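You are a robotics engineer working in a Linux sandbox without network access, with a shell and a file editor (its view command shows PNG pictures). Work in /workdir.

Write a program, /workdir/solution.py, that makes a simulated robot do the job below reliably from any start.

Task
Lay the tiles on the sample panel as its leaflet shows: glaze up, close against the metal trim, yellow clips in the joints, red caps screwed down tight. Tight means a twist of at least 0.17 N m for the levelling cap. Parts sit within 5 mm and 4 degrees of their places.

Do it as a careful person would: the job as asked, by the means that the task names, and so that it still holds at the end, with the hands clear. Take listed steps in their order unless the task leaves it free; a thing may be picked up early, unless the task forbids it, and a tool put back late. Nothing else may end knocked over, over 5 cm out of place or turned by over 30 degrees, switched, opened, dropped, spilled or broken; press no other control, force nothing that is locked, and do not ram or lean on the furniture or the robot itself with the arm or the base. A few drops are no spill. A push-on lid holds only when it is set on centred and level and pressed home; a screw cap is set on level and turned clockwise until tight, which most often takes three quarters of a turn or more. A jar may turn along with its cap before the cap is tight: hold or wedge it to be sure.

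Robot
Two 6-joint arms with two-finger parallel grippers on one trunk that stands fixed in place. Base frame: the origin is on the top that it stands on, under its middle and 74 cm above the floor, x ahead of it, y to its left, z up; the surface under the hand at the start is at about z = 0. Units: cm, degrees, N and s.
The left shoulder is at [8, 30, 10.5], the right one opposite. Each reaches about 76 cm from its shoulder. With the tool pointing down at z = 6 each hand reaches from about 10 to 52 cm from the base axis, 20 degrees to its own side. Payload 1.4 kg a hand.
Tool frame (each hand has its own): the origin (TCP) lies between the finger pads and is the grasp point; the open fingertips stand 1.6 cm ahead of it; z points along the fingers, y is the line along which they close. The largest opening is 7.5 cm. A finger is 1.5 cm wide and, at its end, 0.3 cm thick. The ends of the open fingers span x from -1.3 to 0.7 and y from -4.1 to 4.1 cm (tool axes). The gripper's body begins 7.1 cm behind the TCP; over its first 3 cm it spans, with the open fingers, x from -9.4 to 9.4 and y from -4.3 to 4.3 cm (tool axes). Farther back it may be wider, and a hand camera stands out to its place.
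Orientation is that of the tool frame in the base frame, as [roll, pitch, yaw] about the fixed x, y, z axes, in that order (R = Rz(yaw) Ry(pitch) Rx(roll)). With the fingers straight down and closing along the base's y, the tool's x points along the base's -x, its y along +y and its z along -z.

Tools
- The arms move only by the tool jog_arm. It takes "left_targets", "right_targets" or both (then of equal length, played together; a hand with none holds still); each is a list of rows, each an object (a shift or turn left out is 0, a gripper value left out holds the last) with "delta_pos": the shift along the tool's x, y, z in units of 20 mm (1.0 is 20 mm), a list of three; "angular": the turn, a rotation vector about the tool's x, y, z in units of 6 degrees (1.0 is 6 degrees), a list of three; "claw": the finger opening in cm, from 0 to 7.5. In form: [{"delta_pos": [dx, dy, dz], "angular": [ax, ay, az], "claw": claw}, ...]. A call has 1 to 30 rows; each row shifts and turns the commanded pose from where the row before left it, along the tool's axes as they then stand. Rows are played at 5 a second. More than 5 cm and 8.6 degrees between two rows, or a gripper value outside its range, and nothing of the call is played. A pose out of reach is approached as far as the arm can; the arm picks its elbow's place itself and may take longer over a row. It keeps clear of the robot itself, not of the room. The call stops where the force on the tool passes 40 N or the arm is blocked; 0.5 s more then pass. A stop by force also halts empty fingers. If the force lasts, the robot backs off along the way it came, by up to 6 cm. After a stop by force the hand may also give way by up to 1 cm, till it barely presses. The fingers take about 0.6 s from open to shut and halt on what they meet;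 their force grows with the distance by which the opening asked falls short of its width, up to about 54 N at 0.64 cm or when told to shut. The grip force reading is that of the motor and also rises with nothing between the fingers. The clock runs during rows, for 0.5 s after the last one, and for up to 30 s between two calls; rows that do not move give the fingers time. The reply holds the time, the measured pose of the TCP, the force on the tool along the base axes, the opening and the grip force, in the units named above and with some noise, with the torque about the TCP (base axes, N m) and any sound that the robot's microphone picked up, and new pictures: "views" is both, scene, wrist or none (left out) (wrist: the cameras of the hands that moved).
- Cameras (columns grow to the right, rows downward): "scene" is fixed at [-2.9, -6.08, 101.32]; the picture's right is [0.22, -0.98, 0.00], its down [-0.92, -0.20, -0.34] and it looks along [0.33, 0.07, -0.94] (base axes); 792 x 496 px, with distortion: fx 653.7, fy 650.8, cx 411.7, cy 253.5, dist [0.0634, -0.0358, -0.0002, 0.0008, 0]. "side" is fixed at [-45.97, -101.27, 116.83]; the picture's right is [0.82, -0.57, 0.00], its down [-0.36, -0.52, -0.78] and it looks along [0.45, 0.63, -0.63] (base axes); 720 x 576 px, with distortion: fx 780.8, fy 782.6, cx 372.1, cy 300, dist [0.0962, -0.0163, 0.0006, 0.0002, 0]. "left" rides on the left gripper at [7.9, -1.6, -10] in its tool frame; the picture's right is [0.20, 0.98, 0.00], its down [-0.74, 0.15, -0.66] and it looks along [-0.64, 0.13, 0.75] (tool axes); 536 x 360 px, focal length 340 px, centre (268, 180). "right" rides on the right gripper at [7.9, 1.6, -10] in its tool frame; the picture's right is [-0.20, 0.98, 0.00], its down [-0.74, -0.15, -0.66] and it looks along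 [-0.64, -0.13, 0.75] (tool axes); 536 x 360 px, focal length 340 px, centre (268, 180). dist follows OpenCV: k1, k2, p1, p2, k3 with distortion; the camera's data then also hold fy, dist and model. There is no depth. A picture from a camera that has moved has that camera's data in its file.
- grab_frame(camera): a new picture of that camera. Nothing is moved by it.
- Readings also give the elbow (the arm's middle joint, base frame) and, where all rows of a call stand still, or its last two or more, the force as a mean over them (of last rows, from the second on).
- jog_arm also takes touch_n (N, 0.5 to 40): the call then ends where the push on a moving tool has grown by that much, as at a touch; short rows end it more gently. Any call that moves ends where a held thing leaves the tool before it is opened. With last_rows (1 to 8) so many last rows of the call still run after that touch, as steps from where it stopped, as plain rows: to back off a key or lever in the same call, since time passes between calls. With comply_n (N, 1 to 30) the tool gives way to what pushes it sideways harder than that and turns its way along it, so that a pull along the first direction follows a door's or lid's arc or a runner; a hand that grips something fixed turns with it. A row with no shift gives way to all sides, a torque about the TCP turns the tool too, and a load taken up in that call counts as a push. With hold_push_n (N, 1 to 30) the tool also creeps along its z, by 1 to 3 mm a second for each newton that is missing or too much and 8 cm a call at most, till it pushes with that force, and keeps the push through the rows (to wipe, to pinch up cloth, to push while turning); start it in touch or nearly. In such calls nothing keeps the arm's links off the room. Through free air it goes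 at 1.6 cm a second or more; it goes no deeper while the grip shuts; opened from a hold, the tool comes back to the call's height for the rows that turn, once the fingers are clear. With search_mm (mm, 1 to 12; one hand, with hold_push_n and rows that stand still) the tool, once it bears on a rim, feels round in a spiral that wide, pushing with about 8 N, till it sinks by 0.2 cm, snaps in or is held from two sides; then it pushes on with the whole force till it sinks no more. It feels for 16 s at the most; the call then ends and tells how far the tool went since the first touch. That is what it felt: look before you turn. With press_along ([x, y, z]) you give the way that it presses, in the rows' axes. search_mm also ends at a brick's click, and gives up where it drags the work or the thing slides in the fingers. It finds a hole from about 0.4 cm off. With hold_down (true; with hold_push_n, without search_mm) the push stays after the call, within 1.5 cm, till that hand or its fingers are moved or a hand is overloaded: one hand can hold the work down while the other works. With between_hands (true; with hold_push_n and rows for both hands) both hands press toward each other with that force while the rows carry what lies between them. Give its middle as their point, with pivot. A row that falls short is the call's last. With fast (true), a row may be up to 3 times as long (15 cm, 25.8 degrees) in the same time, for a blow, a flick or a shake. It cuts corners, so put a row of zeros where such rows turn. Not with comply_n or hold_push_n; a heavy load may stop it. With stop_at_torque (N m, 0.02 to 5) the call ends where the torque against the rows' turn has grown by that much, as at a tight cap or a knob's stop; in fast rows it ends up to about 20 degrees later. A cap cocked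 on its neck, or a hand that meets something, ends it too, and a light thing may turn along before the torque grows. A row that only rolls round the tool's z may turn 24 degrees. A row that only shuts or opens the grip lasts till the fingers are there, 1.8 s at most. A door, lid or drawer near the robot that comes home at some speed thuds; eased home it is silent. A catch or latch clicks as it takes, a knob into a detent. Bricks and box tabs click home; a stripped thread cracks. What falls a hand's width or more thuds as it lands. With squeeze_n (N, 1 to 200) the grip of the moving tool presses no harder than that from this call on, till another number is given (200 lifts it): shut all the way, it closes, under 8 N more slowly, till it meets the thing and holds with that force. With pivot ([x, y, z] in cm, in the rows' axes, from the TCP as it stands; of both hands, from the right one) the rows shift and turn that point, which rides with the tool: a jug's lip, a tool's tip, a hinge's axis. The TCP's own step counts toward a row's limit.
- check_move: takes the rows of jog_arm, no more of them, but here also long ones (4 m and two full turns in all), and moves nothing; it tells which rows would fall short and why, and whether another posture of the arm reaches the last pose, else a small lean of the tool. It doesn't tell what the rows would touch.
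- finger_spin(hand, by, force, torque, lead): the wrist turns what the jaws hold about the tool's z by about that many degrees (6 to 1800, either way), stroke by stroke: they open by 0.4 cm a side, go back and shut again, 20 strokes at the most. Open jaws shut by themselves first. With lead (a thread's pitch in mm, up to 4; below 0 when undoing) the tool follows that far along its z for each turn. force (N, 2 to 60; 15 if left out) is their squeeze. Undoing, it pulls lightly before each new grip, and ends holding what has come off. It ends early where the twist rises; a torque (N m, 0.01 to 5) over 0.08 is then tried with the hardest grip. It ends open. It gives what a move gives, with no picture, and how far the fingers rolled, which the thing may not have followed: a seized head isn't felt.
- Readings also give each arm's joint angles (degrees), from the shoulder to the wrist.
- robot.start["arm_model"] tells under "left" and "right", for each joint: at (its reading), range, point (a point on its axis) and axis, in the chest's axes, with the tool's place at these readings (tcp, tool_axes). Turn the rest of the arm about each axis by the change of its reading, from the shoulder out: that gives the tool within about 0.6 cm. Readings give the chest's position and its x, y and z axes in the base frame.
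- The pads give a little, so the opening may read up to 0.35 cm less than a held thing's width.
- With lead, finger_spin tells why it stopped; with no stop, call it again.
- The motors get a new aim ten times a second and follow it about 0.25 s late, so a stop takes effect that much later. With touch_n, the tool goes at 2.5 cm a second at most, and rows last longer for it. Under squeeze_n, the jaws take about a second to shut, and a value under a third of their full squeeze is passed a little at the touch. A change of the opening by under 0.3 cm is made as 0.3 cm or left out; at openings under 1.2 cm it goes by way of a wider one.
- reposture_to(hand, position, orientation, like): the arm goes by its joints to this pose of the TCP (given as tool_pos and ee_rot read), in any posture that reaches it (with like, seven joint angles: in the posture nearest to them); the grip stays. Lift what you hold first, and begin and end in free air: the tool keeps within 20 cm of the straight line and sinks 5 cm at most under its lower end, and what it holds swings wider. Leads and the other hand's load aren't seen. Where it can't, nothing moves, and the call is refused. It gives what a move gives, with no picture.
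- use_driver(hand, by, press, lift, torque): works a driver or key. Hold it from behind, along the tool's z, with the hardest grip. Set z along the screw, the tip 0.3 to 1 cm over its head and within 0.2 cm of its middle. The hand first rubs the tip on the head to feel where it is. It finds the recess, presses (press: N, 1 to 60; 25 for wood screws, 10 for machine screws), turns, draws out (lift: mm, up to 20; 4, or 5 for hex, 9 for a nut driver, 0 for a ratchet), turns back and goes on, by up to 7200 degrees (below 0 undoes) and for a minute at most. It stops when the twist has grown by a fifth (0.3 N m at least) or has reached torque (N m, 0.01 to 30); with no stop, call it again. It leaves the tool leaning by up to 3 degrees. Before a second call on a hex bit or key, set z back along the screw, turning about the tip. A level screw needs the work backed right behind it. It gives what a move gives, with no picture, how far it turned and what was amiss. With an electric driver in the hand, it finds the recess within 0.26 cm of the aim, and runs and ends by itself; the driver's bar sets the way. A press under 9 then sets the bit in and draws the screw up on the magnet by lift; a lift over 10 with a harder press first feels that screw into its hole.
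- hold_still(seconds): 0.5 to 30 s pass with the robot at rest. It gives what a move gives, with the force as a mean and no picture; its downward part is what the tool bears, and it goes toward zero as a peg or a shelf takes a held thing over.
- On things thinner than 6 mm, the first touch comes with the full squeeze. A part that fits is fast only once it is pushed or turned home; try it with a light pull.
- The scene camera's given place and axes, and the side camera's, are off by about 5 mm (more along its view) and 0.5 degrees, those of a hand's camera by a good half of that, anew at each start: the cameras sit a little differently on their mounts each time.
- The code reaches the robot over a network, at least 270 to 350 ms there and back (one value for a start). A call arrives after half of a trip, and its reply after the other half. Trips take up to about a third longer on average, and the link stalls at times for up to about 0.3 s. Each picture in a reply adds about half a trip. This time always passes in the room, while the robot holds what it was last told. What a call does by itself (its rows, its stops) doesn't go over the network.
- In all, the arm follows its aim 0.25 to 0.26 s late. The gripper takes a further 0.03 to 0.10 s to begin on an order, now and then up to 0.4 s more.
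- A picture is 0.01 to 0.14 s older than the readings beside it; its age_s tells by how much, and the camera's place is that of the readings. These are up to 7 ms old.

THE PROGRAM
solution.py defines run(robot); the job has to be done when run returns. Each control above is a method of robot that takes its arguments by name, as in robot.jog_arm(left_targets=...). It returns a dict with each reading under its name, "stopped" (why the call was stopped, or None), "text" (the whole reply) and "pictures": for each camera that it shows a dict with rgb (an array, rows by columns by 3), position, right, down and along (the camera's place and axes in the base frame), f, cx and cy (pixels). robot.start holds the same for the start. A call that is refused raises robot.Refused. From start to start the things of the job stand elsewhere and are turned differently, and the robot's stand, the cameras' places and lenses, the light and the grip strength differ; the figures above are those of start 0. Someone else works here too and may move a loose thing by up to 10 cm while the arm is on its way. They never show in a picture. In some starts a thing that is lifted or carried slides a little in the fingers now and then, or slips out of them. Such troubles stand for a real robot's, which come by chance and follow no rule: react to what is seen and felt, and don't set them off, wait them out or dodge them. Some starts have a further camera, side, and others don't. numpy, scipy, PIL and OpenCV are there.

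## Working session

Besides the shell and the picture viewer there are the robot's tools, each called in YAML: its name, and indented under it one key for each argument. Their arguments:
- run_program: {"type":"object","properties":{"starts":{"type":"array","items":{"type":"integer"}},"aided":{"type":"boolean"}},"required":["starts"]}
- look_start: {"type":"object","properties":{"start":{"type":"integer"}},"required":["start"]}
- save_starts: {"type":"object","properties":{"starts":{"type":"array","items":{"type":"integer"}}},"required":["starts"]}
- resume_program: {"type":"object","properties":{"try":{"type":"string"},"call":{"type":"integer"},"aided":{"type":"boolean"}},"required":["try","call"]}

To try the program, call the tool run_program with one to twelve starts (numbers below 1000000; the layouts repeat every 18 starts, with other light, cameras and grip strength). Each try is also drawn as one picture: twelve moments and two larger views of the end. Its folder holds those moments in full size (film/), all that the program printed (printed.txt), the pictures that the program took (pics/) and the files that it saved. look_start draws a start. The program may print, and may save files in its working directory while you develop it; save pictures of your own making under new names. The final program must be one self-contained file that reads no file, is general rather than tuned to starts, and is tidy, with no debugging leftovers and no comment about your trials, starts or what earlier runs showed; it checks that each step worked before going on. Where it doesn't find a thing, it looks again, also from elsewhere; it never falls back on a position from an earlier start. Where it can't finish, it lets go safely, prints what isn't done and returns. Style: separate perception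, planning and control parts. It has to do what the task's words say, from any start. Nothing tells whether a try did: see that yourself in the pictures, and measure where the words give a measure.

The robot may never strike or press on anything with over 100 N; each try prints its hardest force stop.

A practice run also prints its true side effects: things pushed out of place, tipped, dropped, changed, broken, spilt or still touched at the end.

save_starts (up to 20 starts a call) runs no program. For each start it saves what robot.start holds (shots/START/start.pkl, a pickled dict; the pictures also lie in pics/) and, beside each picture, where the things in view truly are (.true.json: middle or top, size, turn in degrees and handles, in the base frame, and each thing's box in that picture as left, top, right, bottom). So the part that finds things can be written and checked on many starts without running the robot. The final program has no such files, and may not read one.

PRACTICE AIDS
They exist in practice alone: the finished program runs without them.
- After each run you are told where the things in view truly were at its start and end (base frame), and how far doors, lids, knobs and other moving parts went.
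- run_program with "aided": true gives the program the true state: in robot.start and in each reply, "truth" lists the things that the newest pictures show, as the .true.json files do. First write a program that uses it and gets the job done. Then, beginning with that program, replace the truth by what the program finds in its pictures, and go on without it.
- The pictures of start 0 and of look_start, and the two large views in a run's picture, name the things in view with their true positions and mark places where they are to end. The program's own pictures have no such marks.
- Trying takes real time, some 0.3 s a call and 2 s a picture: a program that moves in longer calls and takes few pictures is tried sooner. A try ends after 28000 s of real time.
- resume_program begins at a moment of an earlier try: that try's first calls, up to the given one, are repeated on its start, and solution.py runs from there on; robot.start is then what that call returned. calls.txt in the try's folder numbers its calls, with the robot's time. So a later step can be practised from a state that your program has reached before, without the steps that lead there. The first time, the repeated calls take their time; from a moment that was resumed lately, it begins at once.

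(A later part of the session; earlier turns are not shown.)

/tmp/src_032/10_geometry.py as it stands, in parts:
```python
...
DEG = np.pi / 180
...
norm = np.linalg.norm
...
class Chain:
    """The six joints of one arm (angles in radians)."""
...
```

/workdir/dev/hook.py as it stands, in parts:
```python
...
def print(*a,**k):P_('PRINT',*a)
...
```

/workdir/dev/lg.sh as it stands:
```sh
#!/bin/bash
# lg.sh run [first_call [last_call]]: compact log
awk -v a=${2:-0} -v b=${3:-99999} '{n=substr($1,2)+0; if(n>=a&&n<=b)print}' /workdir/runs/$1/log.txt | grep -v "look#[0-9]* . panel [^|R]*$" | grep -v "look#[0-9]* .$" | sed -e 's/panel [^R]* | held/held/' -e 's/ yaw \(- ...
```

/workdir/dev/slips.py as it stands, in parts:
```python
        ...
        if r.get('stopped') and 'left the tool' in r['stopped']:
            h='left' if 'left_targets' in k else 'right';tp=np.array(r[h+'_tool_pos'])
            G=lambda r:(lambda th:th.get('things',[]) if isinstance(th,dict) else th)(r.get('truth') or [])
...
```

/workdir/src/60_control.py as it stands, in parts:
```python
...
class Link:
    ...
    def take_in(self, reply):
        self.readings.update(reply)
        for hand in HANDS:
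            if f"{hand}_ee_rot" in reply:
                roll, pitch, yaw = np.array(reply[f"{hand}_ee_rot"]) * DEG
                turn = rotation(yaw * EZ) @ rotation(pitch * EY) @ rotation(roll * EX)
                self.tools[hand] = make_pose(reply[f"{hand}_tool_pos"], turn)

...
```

View /workdir/dev/m.png

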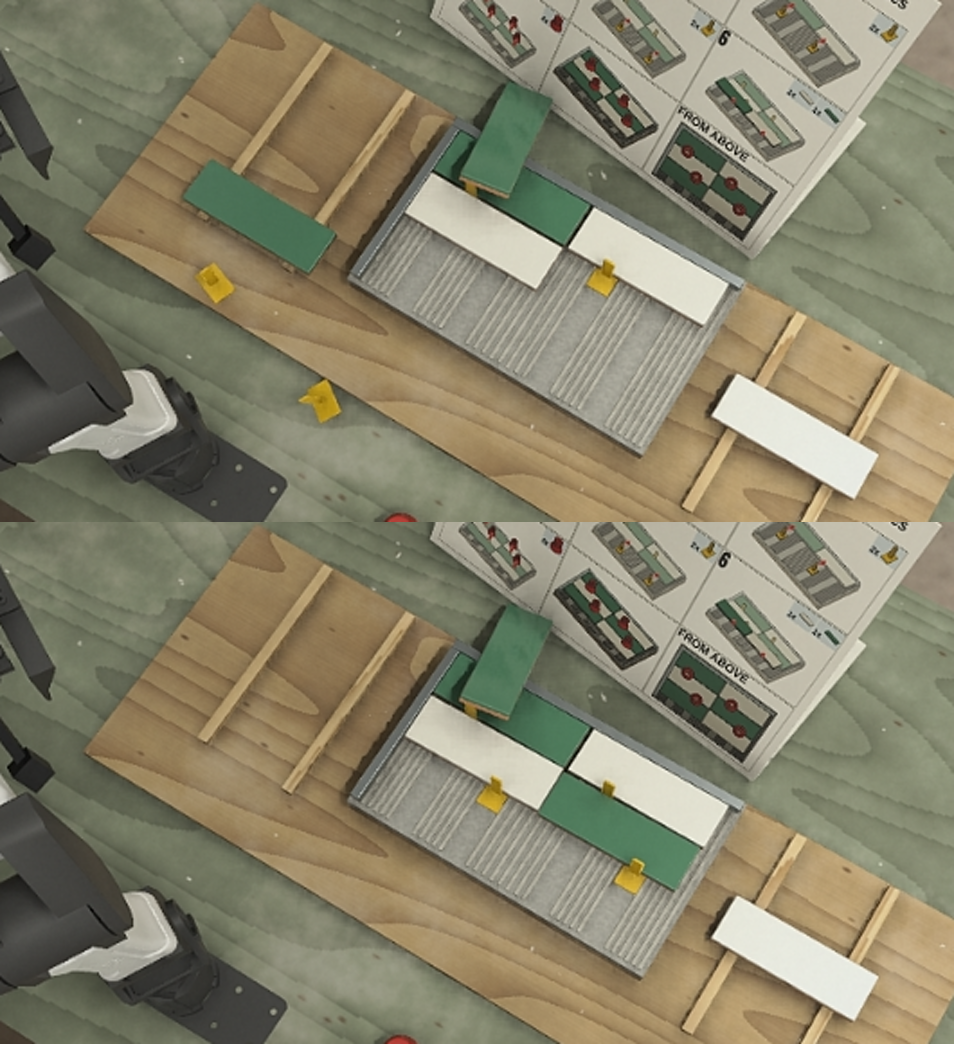

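```bash
cd /workdir; W=170 dev/lg.sh 034_start6 146 262 | grep -v "relax"; echo; W=170 dev/lg.sh 034_start2 225 300 | grep -v relax
```

```text
[146 300] look#34 l held 71/74 d [0.06 0.01 -0.16 -0.13 -0.37 -0.19] est-true [0.03 0.02 0.08] true [-26.9 -4.2 4.1] yaw -174 tilt 1
[146 300] TESTDROP clip 21 22
[147 306] PRINT Setback: the left arm stopped: test: the held thing left the tool.
[152 316] scan gr?(46,32,1.7) gr?(38,32,1.7) wh?(29,-23,1.7) wh?(37,-23,1.7) cl?(39,-0,3.4) cl(13,10,-0.0) cl(18,34,0.8) ca?(23,0,0.9) ca?(11,-1,-0.0) ca?(18,-12,-0.0) ca
[154 326] locate clip sd [0.02 0.03 0.02] 40/40 d [-0.01 0.01] est-true [0.02 0.07 0.03] true [-5.2 -4.7 5.1] -90 ERR [-0. -0.03] -0.8
[154 326] == checkpoint clip of row 1, left
[156 333] detect clip [38.99 -0.05 3.42] tilt 6 est-true [-0.11 0.18 0.21] true [-7.8 -20.1 5.2] yaw 90 tilt 7
[157 341] take clip right [38.99 -0.05 3.42] lean 10 w 0.2
[159 347] measure clip True 68/96 d [0.04 -0. 0.02 -5.98 1.45 -0.72] est-true [-0.03 0.39 0.23] true [-7.8 -20.1 5.2] yaw 90 tilt 7 tilt 0
[165 356] look#38 r held 58/71 d [-0.06 -0.01 -0.18 -0.04 -4.72 0.23] est-true [-0. 0.15 0.13] true [-8.4 -20.1 6.6] yaw 90 tilt 7
[165 356] PRINT Setback: the clip cannot be laid as it is held.
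[168 360] look#39 r held 70/71 d [0.02 0.01 -0.09 -0. -1.78 -0.27] est-true [-0. 0.06 0.21] true [-8.4 -20. 9.2] yaw 90 tilt 7
[174 372] put aside clip [23.38 -5.36 1.11] tilt 0
[176 378] scan gr?(46,32,1.7) gr?(38,32,1.7) wh?(29,-23,1.7) wh?(37,-23,1.7) cl?(23,-5,0.9) cl(13,10,-0.0) cl(18,34,0.8) ca?(23,0,0.9) ca?(11,-1,-0.0) ca?(18,-12,-0.0) ca
[178 387] locate clip sd [0.02 0.03 0.02] 41/41 d [0. 0.01] est-true [0.02 0.08 0.03] true [-5.2 -4.7 5.1] -90 ERR [0. -0.02] -0.1
[178 387] == checkpoint clip of row 1, left
[180 394] detect clip [23.35 -5.54 0.9] tilt 0 est-true [0. -0. -0.] true [-23.5 -25.2 2.9] 30
[180 394] detect cap [18.2 -12.29 0.7] tilt 19 est-true [-0.02 0.1 0.12] true [-29.1 -32.1 2.] yaw -90 tilt 18
[180 394] take clip left [12.5 9.67 -0.01] lean 10 w 0.2
[182 400] look#42 l panel 48/57 REJ corr [-0.01 -0.1 0.19 -0.34 -0.02 -0.02]
[182 400] measure clip True 90/98 d [0.15 -0.09 0.14 -0.32 -0.12 0.46] est-true [0.1 -0.18 0.13] true [-34.3 -9.9 2.] -179 tilt 0
[187 407] look#43 l | held 69/73 d [-0.04 0.02 -0.2 -0.11 -0.28 -0.13] est-true [0.05 -0.13 0.24] true [-34.4 -9.7 3.3] yaw -179 tilt 1
[189 413] look#44 l held 74/74 d [0.05 0. -0.08 0. 0.45 0.2] est-true [-0.09 0.04 0.14] true [-7.8 -19.7 6.6] yaw 90 tilt 1
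[197 427] locate clip sd [inf inf inf] 37/77 d [0.54 -0.43] est-true [0.16 -0.43 -0.07] true [-7.4 -19.9 5.2] yaw 90 tilt 8 ERR [-2.6 0.] 0.0
[199 433] locate clip sd [inf inf inf] 41/78 d [0.7 -0.19] est-true [0.32 -0.19 -0.07] true [-7.4 -19.9 5.2] yaw 90 tilt 8 ERR [-2.6 0.] 0.0
[201 437] locate clip sd [0.02 0.04 0.02] 68/86 d [0.45 -0.55] est-true [0.07 -0.55 -0.07] true [-7.4 -19.9 5.2] yaw 90 tilt 8 ERR [-2.15 -0.55] 0.0
[203 441] locate clip sd [0.02 0.03 0.02] 58/82 d [0.07 0.14] est-true [0.14 -0.42 -0.07] true [-7.4 -19.9 5.2] yaw 90 tilt 8 ERR [-2.08 -0.42] 1.9
[203 441] PRINT Setback: the clip of row 1, right stands beside its lane.
[207 451] scan gr?(46,32,1.7) gr?(38,32,1.7) wh?(29,-23,1.7) wh?(37,-23,1.7) cl(23,-6,0.9) cl?(39,-1,3.4) cl(18,34,0.8) ca?(23,0,0.9) ca?(11,-1,-0.0) ca(18,-12,0.7) ca?(2
[209 460] locate clip sd [0.02 0.03 0.02] 41/41 d [-0.01 -0.01] est-true [0.01 0.08 0.03] true [-5.2 -4.7 5.1] -90 ERR [-0.01 -0.02] -0.4
[209 460] == checkpoint clip of row 1, left
[212 472] detect clip [39.49 -0.42 3.37] tilt 7 est-true [-0. 0.04 0.16] true [-7.4 -19.9 5.2] yaw 90 tilt 8
[213 479] take clip left [39.49 -0.42 3.37] lean 20 w 0.2
[215 486] measure clip True 61/100 d [-0.01 -0.15 -0.03 -2.43 1.2 0.5] est-true [0.03 -0.02 0.12] true [-7.4 -19.9 5.2] yaw 90 tilt 8 tilt 9
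[220 494] look#52 l held 79/81 d [0. 0.02 -0.01 0.09 -2.18 0.28] est-true [-0.06 0.08 0.11] true [-7.9 -19.8 5.8] yaw 90 tilt 7
[222 497] look#53 l held 82/83 d [0.05 -0.01 0. -0.28 2.99 -0.22] est-true [-0.05 0.06 0.13] true [-7.8 -19.7 6.5] yaw 90 tilt 4
[231 512] locate clip sd [0.02 0.03 0.02] 44/80 d [0.3 -0.49] est-true [0.12 -0.39 -0.17] true [-7.6 -20. 5.3] yaw 90 tilt 8 ERR [-2.3 -0.49] 3.5
[231 512] PRINT Setback: the clip of row 1, right stands beside its lane.
[235 522] scan gr?(46,32,1.7) gr?(38,32,1.7) wh?(29,-23,1.7) wh?(37,-23,1.7) cl(23,-6,0.9) cl?(39,-1,3.4) cl(18,34,0.8) ca?(23,0,0.9) ca?(11,-1,-0.0) ca(18,-12,0.7) ca?(2
[237 532] locate clip sd [0.02 0.03 0.02] 42/42 d [-0. 0.01] est-true [0.01 0.08 0.03] true [-5.2 -4.7 5.1] -90 ERR [-0.01 -0.02] -0.1
[237 532] == checkpoint clip of row 1, left
[240 544] measure clip True 73/89 d [0.27 0.23 -0. -0. -0.12 -1.66] est-true [0.01 -0.07 0.13] true [-7.6 -20. 5.3] yaw 90 tilt 8 tilt 0
[240 544] take clip right [39.26 -0.41 3.43] lean 20 w 0.2
[242 548] measure clip True 101/102 d [-0.01 -0.04 -0.11 -6.44 0.16 1.51] est-true [-0. 0.11 0.01] true [-7.6 -20. 5.3] yaw 90 tilt 8 tilt 6
[247 556] look#58 r held 69/69 d [-0.2 -0.01 -0.14 0. -0.51 -0.02] est-true [-0.01 0.06 0.15] true [-8.1 -20. 6.3] yaw 90 tilt 8
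[249 559] look#59 r held 68/69 d [0.02 0. -0.03 0.11 0.48 0.02] est-true [0.02 0.04 0.13] true [-7.9 -19.5 6.4] yaw 90 tilt 2
[257 573] locate clip sd [0.02 0.02 0.02] 77/79 d [0. 0.06] est-true [0.02 0.16 0.03] true [-7.8 -20. 5.1] 90 ERR [-2.6 0.06] -0.3
[262 583] advance short 0.11 lag [0.69 -0.07 -0.01 0.21 -0.48 -0.1] F [-1.5, -0.8, -0.1]

[225 470] look#52 l | held 60/60 d [0.01 0. -0.03 -0.05 0.17 0.05] est-true [-0.02 0.26 -0.01] true [-1.3 12.2 3.5] yaw -90 tilt 1
[225 470] TESTDROP green tile 31 35
[227 479] PRINT Setback: the left arm stopped: test: the held thing left the tool.
[232 489] scan gr?(39,0,4.3) gr?(38,36,1.7) wh?(38,-19,1.7) cl(17,15,1.1) cl(18,32,0.6) ca?(19,4,-0.0) ca?(9,-2,-0.0) ca?(20,-14,0.9) ca?(23,-23,0.9)
[234 498] measure green tile True 100/100 d [-0.1 0.32 -0.9 0.02 -0.02 0.69] est-true [-0.03 0.12 -0.02] true [-8.3 -23.4 3.9] 94 tilt 0
[236 502] locate green tile sd [0.02 0.02 0.02] 58/66 d [-0.04 0.] est-true [-0.06 0.12 -0.03] true [-8.3 -23.4 3.9] 94 ERR [-0.53 -0.45] 3.8
[239 509] advance short -0.05 lag [0.41 -0.15 -0.23 -0.26 0.29 0.13] F [-1.0, 0.6, 0.3]
[242 513] locate green tile sd [0.03 0.02 0.02] 44/56 d [-0.09 0.01] est-true [-0.02 0.12 -0.03] true [-7.9 -23.4 3.9] 91 ERR [-0.09 -0.45] 0.5
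[244 518] locate green tile sd [0.03 0.02 0.02] 86/86 d [0.07 -0.01] est-true [0.04 0.11 -0.01] true [-7.9 -23.4 3.9] 91 ERR [-0.03 -0.46] 0.9
[248 526] advance short 0.49 lag [-0.18 1.73 0.05 3.13 1.21 0.28] F [0.8, -3.8, -0.8]
[251 530] locate green tile sd [0.03 0.02 0.02] 86/87 d [-0. 0.03] est-true [0.04 0.11 -0.01] true [-7.9 -23.4 3.9] 91 ERR [-0.03 -0.46] 1.0
[255 538] advance short 0.48 lag [-0.07 1.64 0.24 2.79 0.64 0.28] F [1.0, -4.2, -1.0]
[258 542] locate green tile sd [0.03 0.02 0.02] 84/85 d [0.02 0.02] est-true [0.06 0.01 -0.01] true [-7.9 -23.3 3.9] 91 ERR [-0.01 -0.46] 1.1
[262 550] advance short 0.48 lag [0.03 1.57 0.28 2.73 0.8 0.47] F [0.8, -3.8, -0.5]
[265 554] locate green tile sd [0.03 0.02 0.02] 85/85 d [0.02 0.02] est-true [0.09 0.01 -0.01] true [-7.9 -23.3 3.9] 91 ERR [0.02 -0.46] 1.0
[269 562] advance short 0.49 lag [-0.02 1.64 0.33 2.83 0.68 0.09] F [1.2, -4.2, -1.4]
[272 566] locate green tile sd [0.03 0.02 0.02] 85/86 d [-0.04 0.02] est-true [0.04 0.01 -0.01] true [-7.9 -23.3 3.9] 91 ERR [-0.03 -0.46] 1.0
[276 574] advance short 0.45 lag [0.07 1.62 0.37 2.65 0.4 0.36] F [0.4, -4.0, -0.7]
[279 578] locate green tile sd [0.03 0.02 0.02] 87/87 d [0.03 -0.01] est-true [0.08 0.01 -0.01] true [-7.9 -23.3 3.9] 91 ERR [0.01 -0.46] 1.0
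[283 586] advance short 0.50 lag [0.15 1.6 0.45 2.09 0.11 0.38] F [0.1, -3.8, -1.7]
[284 589] PRINT Setback: the green tile of row 2, right does not come to its place.
[288 598] scan gr?(39,0,4.3) gr?(38,36,1.7) wh?(38,-19,1.7) cl(17,15,1.1) cl(18,32,0.6) ca?(19,4,-0.0) ca?(9,-2,-0.0) ca?(20,-14,0.9) ca?(23,-23,0.9)
[290 609] measure green tile True 105/105 d [-0.17 0.27 -0.9 0.02 0.01 0.26] est-true [-0.02 -0.04 -0.02] true [-7.9 -23.3 3.9] 91 tilt 0
[292 613] locate green tile sd [0.02 0.02 0.02] 59/59 d [0.02 -0.] est-true [-0. -0.04 -0.03] true [-7.9 -23.3 3.9] 91 ERR [-0.07 -0.51] 0.8
[294 619] advance short -0.06 lag [0.12 -0.17 -0.27 -0.25 0.18 -0.29] F [-0.4, -0.8, 0.0]
[297 623] locate green tile sd [0.02 0.02 0.02] 60/60 d [-0.11 0.] est-true [-0.04 -0.04 -0.02] true [-7.9 -23.3 3.9] 91 ERR [-0.11 -0.51] 0.4
[299 628] look#65 r panel 43/60 REJ corr [0.02 0.01 0.03 0.08 0.12 -0.01]
[299 628] locate green tile sd [0.02 0.02 0.02] 79/79 d [0.03 -0.04] est-true [-0. -0.07 -0.03] true [-7.9 -23.3 3.9] 91 ERR [-0.07 -0.54] 0.7
```

```bash
cd /workdir; W=170 dev/lg.sh 034_start2 299 330 | grep -v relax; cat dev/hist.py; python dev/hist.py 034_start6 188 197; python dev/hist.py 034_start6 221 231
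```

```text
[299 628] look#65 r panel 43/60 REJ corr [0.02 0.01 0.03 0.08 0.12 -0.01]
[299 628] locate green tile sd [0.02 0.02 0.02] 79/79 d [0.03 -0.04] est-true [-0. -0.07 -0.03] true [-7.9 -23.3 3.9] 91 ERR [-0.07 -0.54] 0.7
[302 634] advance short -0.10 lag [0.03 0.29 -0.27 0. -0.02 0.04] F [-0.9, -2.0, 0.7]
[305 637] look#66 r panel 44/64 REJ corr [0. 0. 0. 0. 0. -0.]
[305 637] locate green tile sd [0.02 0.02 0.02] 76/76 d [0.01 -0.23] est-true [0.01 0.04 -0.03] true [-7.9 -23.1 3.9] 90 ERR [-0.06 -0.23] 0.4
[305 637] == checkpoint green tile of row 2, right
[306 644] take clip left [17.95 31.83 0.63] lean -0 w 0.2
[308 650] measure clip True 74/88 d [-0.04 -0.13 -0. -0.46 -0.62 -0.11] est-true [-0.06 0.15 0.15] true [-29.8 7.3 2.4] yaw -74 tilt 16 tilt 17
[314 658] look#68 l | held 65/71 d [-0.12 0.03 -0.2 0.13 -1.65 -0.17] est-true [-0.06 0.06 0.05] true [-30.1 7.4 3.9] yaw -74 tilt 4
[316 663] look#69 l held 69/72 d [0.04 -0.01 -0.09 -0.03 -0.99 0.13] est-true [0. 0.03 0.17] true [-13.3 -10.3 7.] yaw -90 tilt 2
[324 677] locate clip sd [0.02 0.02 0.02] 72/81 d [-0.01 -0.05] est-true [0.01 -0.05 0.03] true [-13.1 -10.6 5.1] -90 ERR [-2.61 -0.05] 0.4
[328 685] advance short 0.05 lag [0.47 -0.03 0.08 -0.41 -0.15 -0.23] F [-1.9, 0.0, 0.1]
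# hist.py run : true places of laid parts (panel frame) whenever they change
import pickle,sys,numpy as np
tr=pickle.load(open('/workdir/runs/%s/trace.pkl'%sys.argv[1],'rb'))
a=int(sys.argv[2]) if len(sys.argv)>2 else 0;b=int(sys.argv[3]) if len(sys.argv)>3 else 99999
NOM={}
for r in range(3):
    for c in range(2):NOM['T%d%s'%(r+1,'LR'[c])]=(-2.6-5.3*r,-7.6-15.3*c,3.9)
for r in range(2):
    for c in range(2):
        y=(-4.6,-10.6,-19.9,-25.9)[2*c+r];NOM['c%d%s'%(r+1,'LR'[c])]=(-5.25-5.3*r,y,5.1)
last={};pan=None
for n,ctl,k,r,cm in tr:
    th=r.get('truth')
    if not th:continue
    if isinstance(th,dict):th=th.get('things',[])
    pn=[t for t in th if 'panel' in t['name']];o=[]
    if pn:
        p=(*pn[0]['centre'][:2],pn[0]['yaw'])
        if p!=pan:o.append('PANEL %.1f %.1f %d'%p)
        pan=p
    if pan is None:continue
    w=np.radians(pan[2]+90);R=np.array([[np.cos(w),-np.sin(w)],[np.sin(w),np.cos(w)]])
    for t in th:
        kind='T' if 'brick' in t['name'] else 'c' if 'clip' in t['name'] else None
        if not kind:continue
        l=np.r_[(np.array(t['centre'][:2])-pan[:2])@R-(8.6,15.3),t['centre'][2]]
        for nm,q in NOM.items():
            if nm[0]==kind and np.linalg.norm(l-q)<(2 if kind=="T" else 2.9):
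                v='%.1f %.1f %d'%(*(l-q)[:2]+0.001,(t['yaw']-pan[2]+90)%180-90)+(' tilt%d'%t['tilt'] if t['tilt'] else '')
                if last.get(nm)!=v:o.append(nm+'('+v.replace('-0.0','0').replace('0.0','0')+')')
                last[nm]=v
    if o and a<=n<=b:print(n,' '.join(o))
print('END',' '.join(k+'('+v.replace('-0.0','0').replace('0.0','0')+')' for k,v in sorted(last.items())))
190 c1R(-2.5 0.2 0 tilt1)
191 c1R(-2.5 0 0 tilt8)
193 c1R(-2.1 -0.5 0 tilt7)
194 c1R(-2.1 0 0 tilt8)
END T1L(0 0 0) T1R(0 0.1 0) T2L(0 0 0) T2R(0.1 0.1 1) T3L(0.1 0 0) T3R(0.1 -0.1 0) c1L(0.1 0 -3) c1R(0.1 -0.1 0) c2L(0.1 -0.1 0) c2R(0.2 -0.1 0)
223 c1R(-2.7 -0.1 0 tilt1)
224 c1R(-2.6 0 0 tilt1)
225 c1R(-2.6 0 0)
227 c1R(-2.3 -0.4 0 tilt1)
228 c1R(-2.3 -0.1 0 tilt8)
END T1L(0 0 0) T1R(0 0.1 0) T2L(0 0 0) T2R(0.1 0.1 1) T3L(0.1 0 0) T3R(0.1 -0.1 0) c1L(0.1 0 -3) c1R(0.1 -0.1 0) c2L(0.1 -0.1 0) c2R(0.2 -0.1 0)
```

```bash
cd /workdir; cat > dev/drag.py <<'E'
# drag.py runs : how the tool moves while a clip is drawn into its lane
import pickle,sys,numpy as np,glob
np.set_printoptions(precision=2,suppress=True,linewidth=200)
for d in sorted(sum((glob.glob('/workdir/runs/%s*'%a) for a in sys.argv[1:]),[])):
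    tr=pickle.load(open(d+'/trace.pkl','rb'));o=[]
    def rows(i):return tr[i][2].get('left_targets') or tr[i][2].get('right_targets') or [{}]
    for i in range(3,len(tr)-4):
        if rows(i)[0].get('claw')==0.9 and rows(i+3)[0].get('claw')==1.4:
            h='left' if 'left_targets' in tr[i][2] else 'right';p=lambda j:np.array(tr[j][3][h+'_tool_pos'])
            th=tr[i+4][3].get('truth') or [];th=th.get('things',[]) if isinstance(th,dict) else th
            c=min((t for t in th if 'clip' in t['name']),key=lambda t:np.linalg.norm(np.array(t['centre'])-p(i)),default=None)
            o.append('%s(%.0f,%.0f)%s t%s'%(h[0],*p(i)[:2],p(i+2)-p(i),c and c['tilt']))
    print(d[-12:],' '.join(o).replace('  ',' ').replace('[ ','['))
E
python dev/drag.py 031 034
```

```text
/031_start55 l(39,20)[0.  -0.51 -0.04] t0 l(39,4)[0.11 -0.48 0.01] t0 l(34,13)[-0.02 -0.35 -0.04] t0 l(33,-3)[0.12 -0.41 0.02] t0
/031_start57 l(39,21)[0.05 -0.22 -0.03] t0 l(39,6)[-0.08 -0.49 -0.05] t0 l(34,15)[-0.01 -0.35 -0.06] t0 l(34,0)[0.12 -0.37 0.17] t0
/031_start60 l(39,15)[0.09 -0.19 -0.02] t8 l(39,15)[0.1 -0.38 0.06] t0 l(39,-0)[0.32 -0.6  0.3 ] t8 l(39,-0)[0.  -0.36 0. ] t0 l(34,9)[-0.08 -0.39 -0.04] t0 l(34,-7)[-0.07 -0.39 -0.12] t0
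/031_start62 l(39,11)[0.08 -0.19 0.02] t0 r(39,-5)[0.07 -0.32 -0.04] t0 l(34,5)[0.05 -0.45 -0.02] t0 r(34,-11)[-0.04 -0.3  0.02] t0
/031_start63 l(39,21)[0.05 -0.38 -0.03] t7 l(39,6)[0.17 -0.43 -0.02] t0 l(34,15)[0.04 -0.4 -0.02] t0 l(34,-0)[0.1 -0.37 -0.01] t0
/031_start64 l(39,15)[0.08 -0.4 -0.04] t0 l(39,-0)[0.02 -0.48 0.01] t0 l(34,9)[-0.05 -0.37 0.01] t0 r(34,-7)[-0.04 -0.22 0.05] t0
/031_start69 l(39,20)[0.08 -0.38 -0.02] t0 l(39,5)[0.  -0.38 -0.01] t0 l(34,14)[-0.07 -0.39 0. ] t0 l(34,-1)[0.02 -0.29 -0.01] t0
/031_start71 l(39,20)[-0.01 -0.27 -0.01] t8 l(39,4)[-0.03 -0.49 0.04] t0 l(34,14)[-0.03 -0.43 0.01] t0 r(34,1)[-0.02 -0.28 0.18] t0
/031_start72 l(39,20)[0.07 -0.42 -0.08] t0 l(39,5)[0.01 -0.52 -0.08] t0 l(34,14)[0.02 -0.43 -0.04] t0 l(33,-1)[0.04 -0.4  0. ] t0
/031_start74 l(40,21)[-0.2 -0.39 -0.33] t0 l(39,5)[0.08 -0.46 -0.01] t0 l(34,15)[0.  -0.44 0.01] t0 r(34,-1)[-0.02 -0.27 -0.04] t0
/031_start77 l(39,20)[-0.09 -0.41 -0.07] t0 l(39,6)[0.11 -0.5 -0.02] t0 l(34,14)[0.14 -0.58 0.01] t9 l(34,15)[-0.07 -0.29 -0.03] t0 l(34,-1)[-0.02 -0.35 -0.02] t0
/031_start79 l(40,20)[0.03 -0.38 0.02] t0 l(39,5)[0.05 -0.27 -0.01] t0 l(34,14)[0.04 -0.34 -0.02] t0 r(34,-1)[0.01 -0.33 -0.02] t0
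s/034_start2 l(40,20)[-0.01 -0.35 -0.11] t0 r(39,4)[0.3 -0.37 0.07] t0 l(34,14)[-0.02 -0.27 -0.08] t0 r(34,-1)[0.02 -0.3 -0.02] t0
/034_start20 l(40,21)[0.03 -0.49 -0.04] t0 l(40,6)[0.09 -0.39 -0.02] t0 l(34,14)[0.1 -0.31 -0.03] t0 l(34,-1)[-0.1 -0.51 -0.11] t0
s/034_start5 l(39,20)[-0.01 -0.4 -0.04] t0 l(39,5)[0.06 -0.41 -0.08] t0 l(34,14)[-0.02 -0.41 -0.02] t7 r(34,-0)[0.05 -0.37 0. ] t0
s/034_start6 l(39,15)[-0.04 -0.45 -0.09] t0 l(39,-0)[0.37 -0.64 0.32] t8 l(39,-0)[0.13 -0.5  0.35] t8 r(40,-1)[-0.07 -0.24 -0.01] t0 l(34,9)[-0.02 -0.37 0.02] t0 r(35,-7)[0.06 -0.33 -0.02] t0
s/034_start7 l(40,20)[-0.08 -0.32 0. ] t0 l(40,5)[0.05 -0.32 -0.02] t0 l(35,14)[-0.05 -0.28 -0.06] t0 r(34,-1)[-0.03 -0.35 0.07] t0
s/034_start9 l(39,21)[-0.09 -0.4 -0.01] t0 l(39,6)[0.1 -0.35 0.07] t0 l(34,14)[-0.02 -0.4 -0.07] t0 r(34,-2)[0.08 -0.22 -0.01] t7
```

```bash
cd /workdir/dev; python - <<'E'
from lib import *
tr=pickle.load(open('../runs/034_start6/trace.pkl','rb'))
for n,ctl,k,r,cm in tr:
    if 189<n<196 or 222<n<230:
        if 'left_tool_pos' in r:print(n,len(k.get('left_targets',[])),k.get('left_targets',[{}])[0].get('claw'),'cmd before',cm['left'][:3,3],'pos',r['left_tool_pos'],r['left_ee_rot'],r['left_joint angles'],r['left_ft_force'],r['left_grip_width'],'OOR' if 'reach' in r['text'] else '')
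d=pickle.load(open('../shots/6/start.pkl','rb'));c=Chain(d,'left');print(c.low/DEG,c.high/DEG,np.array(d['arm_model']['left']['range']))
E
```

```text
190 5 None cmd before [39.12 -0.51  8.52] pos [39.2, -0.46, 7.29] [178.2, 12.3, 89.5] [43.7, 39.3, 0.0, 62.6, 68.4, 82.3, -46.0] [0.5, -1.0, 3.3] 0.14 
191 1 0.9 cmd before [39.25 -0.43  7.32] pos [39.18, -0.42, 7.05] [178.4, 12.3, 89.1] [43.6, 39.3, 0.0, 63.1, 68.0, 82.2, -46.4] [0.7, -0.9, 0.0] 0.87 
192 1 0.0 cmd before [39.25 -0.43  7.32] pos [39.21, -0.43, 7.13] [178.4, 12.4, 89.2] [43.6, 39.3, 0.0, 62.9, 68.1, 82.1, -46.4] [0.4, -0.5, 0.7] 0.14 
193 8 None cmd before [39.25 -0.43  7.32] pos [39.55, -1.06, 7.37] [177.6, 13.1, 89.0] [43.9, 39.9, 0.0, 61.4, 67.9, 82.1, -46.1] [1.2, -1.5, 1.7] 0.14 
194 1 1.4 cmd before [39.24 -0.89  7.33] pos [39.42, -0.96, 7.37] [177.9, 12.8, 89.0] [43.9, 40.0, 0.0, 61.3, 68.4, 82.1, -46.1] [-0.9, -0.2, 0.3] 1.45 
195 6 None cmd before [39.24 -0.89  7.33] pos [39.54, -0.99, 10.65] [177.6, 13.3, 88.8] [43.8, 40.9, 0.0, 52.2, 76.0, 81.9, -46.4] [1.1, -1.2, 0.8] 1.45 
223 4 None cmd before [39.13 -0.4   8.85] pos [39.09, -0.42, 7.45] [178.2, 22.6, 89.1] [40.7, 31.5, 0.0, 75.5, 56.7, 74.0, -47.5] [1.8, -1.2, 0.8] 0.14 
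224 1 None cmd before [39.23 -0.27  7.76] pos [39.2, -0.33, 7.48] [178.1, 23.3, 89.1] [40.4, 30.9, 0.0, 76.5, 55.8, 73.5, -47.6] [0.8, -0.2, -0.7] 0.14 
225 1 0.9 cmd before [39.33 -0.12  7.95] pos [39.17, -0.3, 7.51] [177.8, 23.4, 88.6] [40.4, 30.7, 0.0, 76.8, 55.6, 73.5, -48.1] [1.0, -0.5, -0.1] 0.9 
226 1 0.0 cmd before [39.33 -0.12  7.95] pos [39.16, -0.24, 7.74] [177.9, 23.3, 88.7] [40.3, 30.7, 0.0, 76.2, 56.3, 73.5, -48.1] [-0.3, -0.1, -0.3] 0.14 
227 8 None cmd before [39.33 -0.12  7.95] pos [39.3, -0.8, 7.86] [177.7, 23.6, 88.6] [40.7, 31.4, 0.0, 74.9, 56.4, 73.5, -47.7] [2.1, -2.1, 0.2] 0.14 
228 1 1.4 cmd before [39.32 -0.57  7.96] pos [39.3, -0.64, 7.69] [177.9, 23.5, 88.7] [40.6, 31.4, 0.0, 75.2, 56.3, 73.5, -47.8] [0.1, -1.1, 1.1] 1.45 
229 6 None cmd before [39.32 -0.57  7.96] pos [39.3, -0.61, 10.77] [177.9, 23.7, 88.7] [40.5, 31.3, 0.0, 68.5, 63.1, 73.3, -47.8] [-1.0, -0.5, -0.7] 1.45 
[-142.  -82.   30.  -85.   14. -114.] [167. 112. 167.  85. 166. 114.] [[-148.  173.]
 [ -88.  118.]
 [   0.    0.]
 [   2.  175.]
 [ -88.   88.]
 [   2.  178.]
 [-118.  118.]]
```

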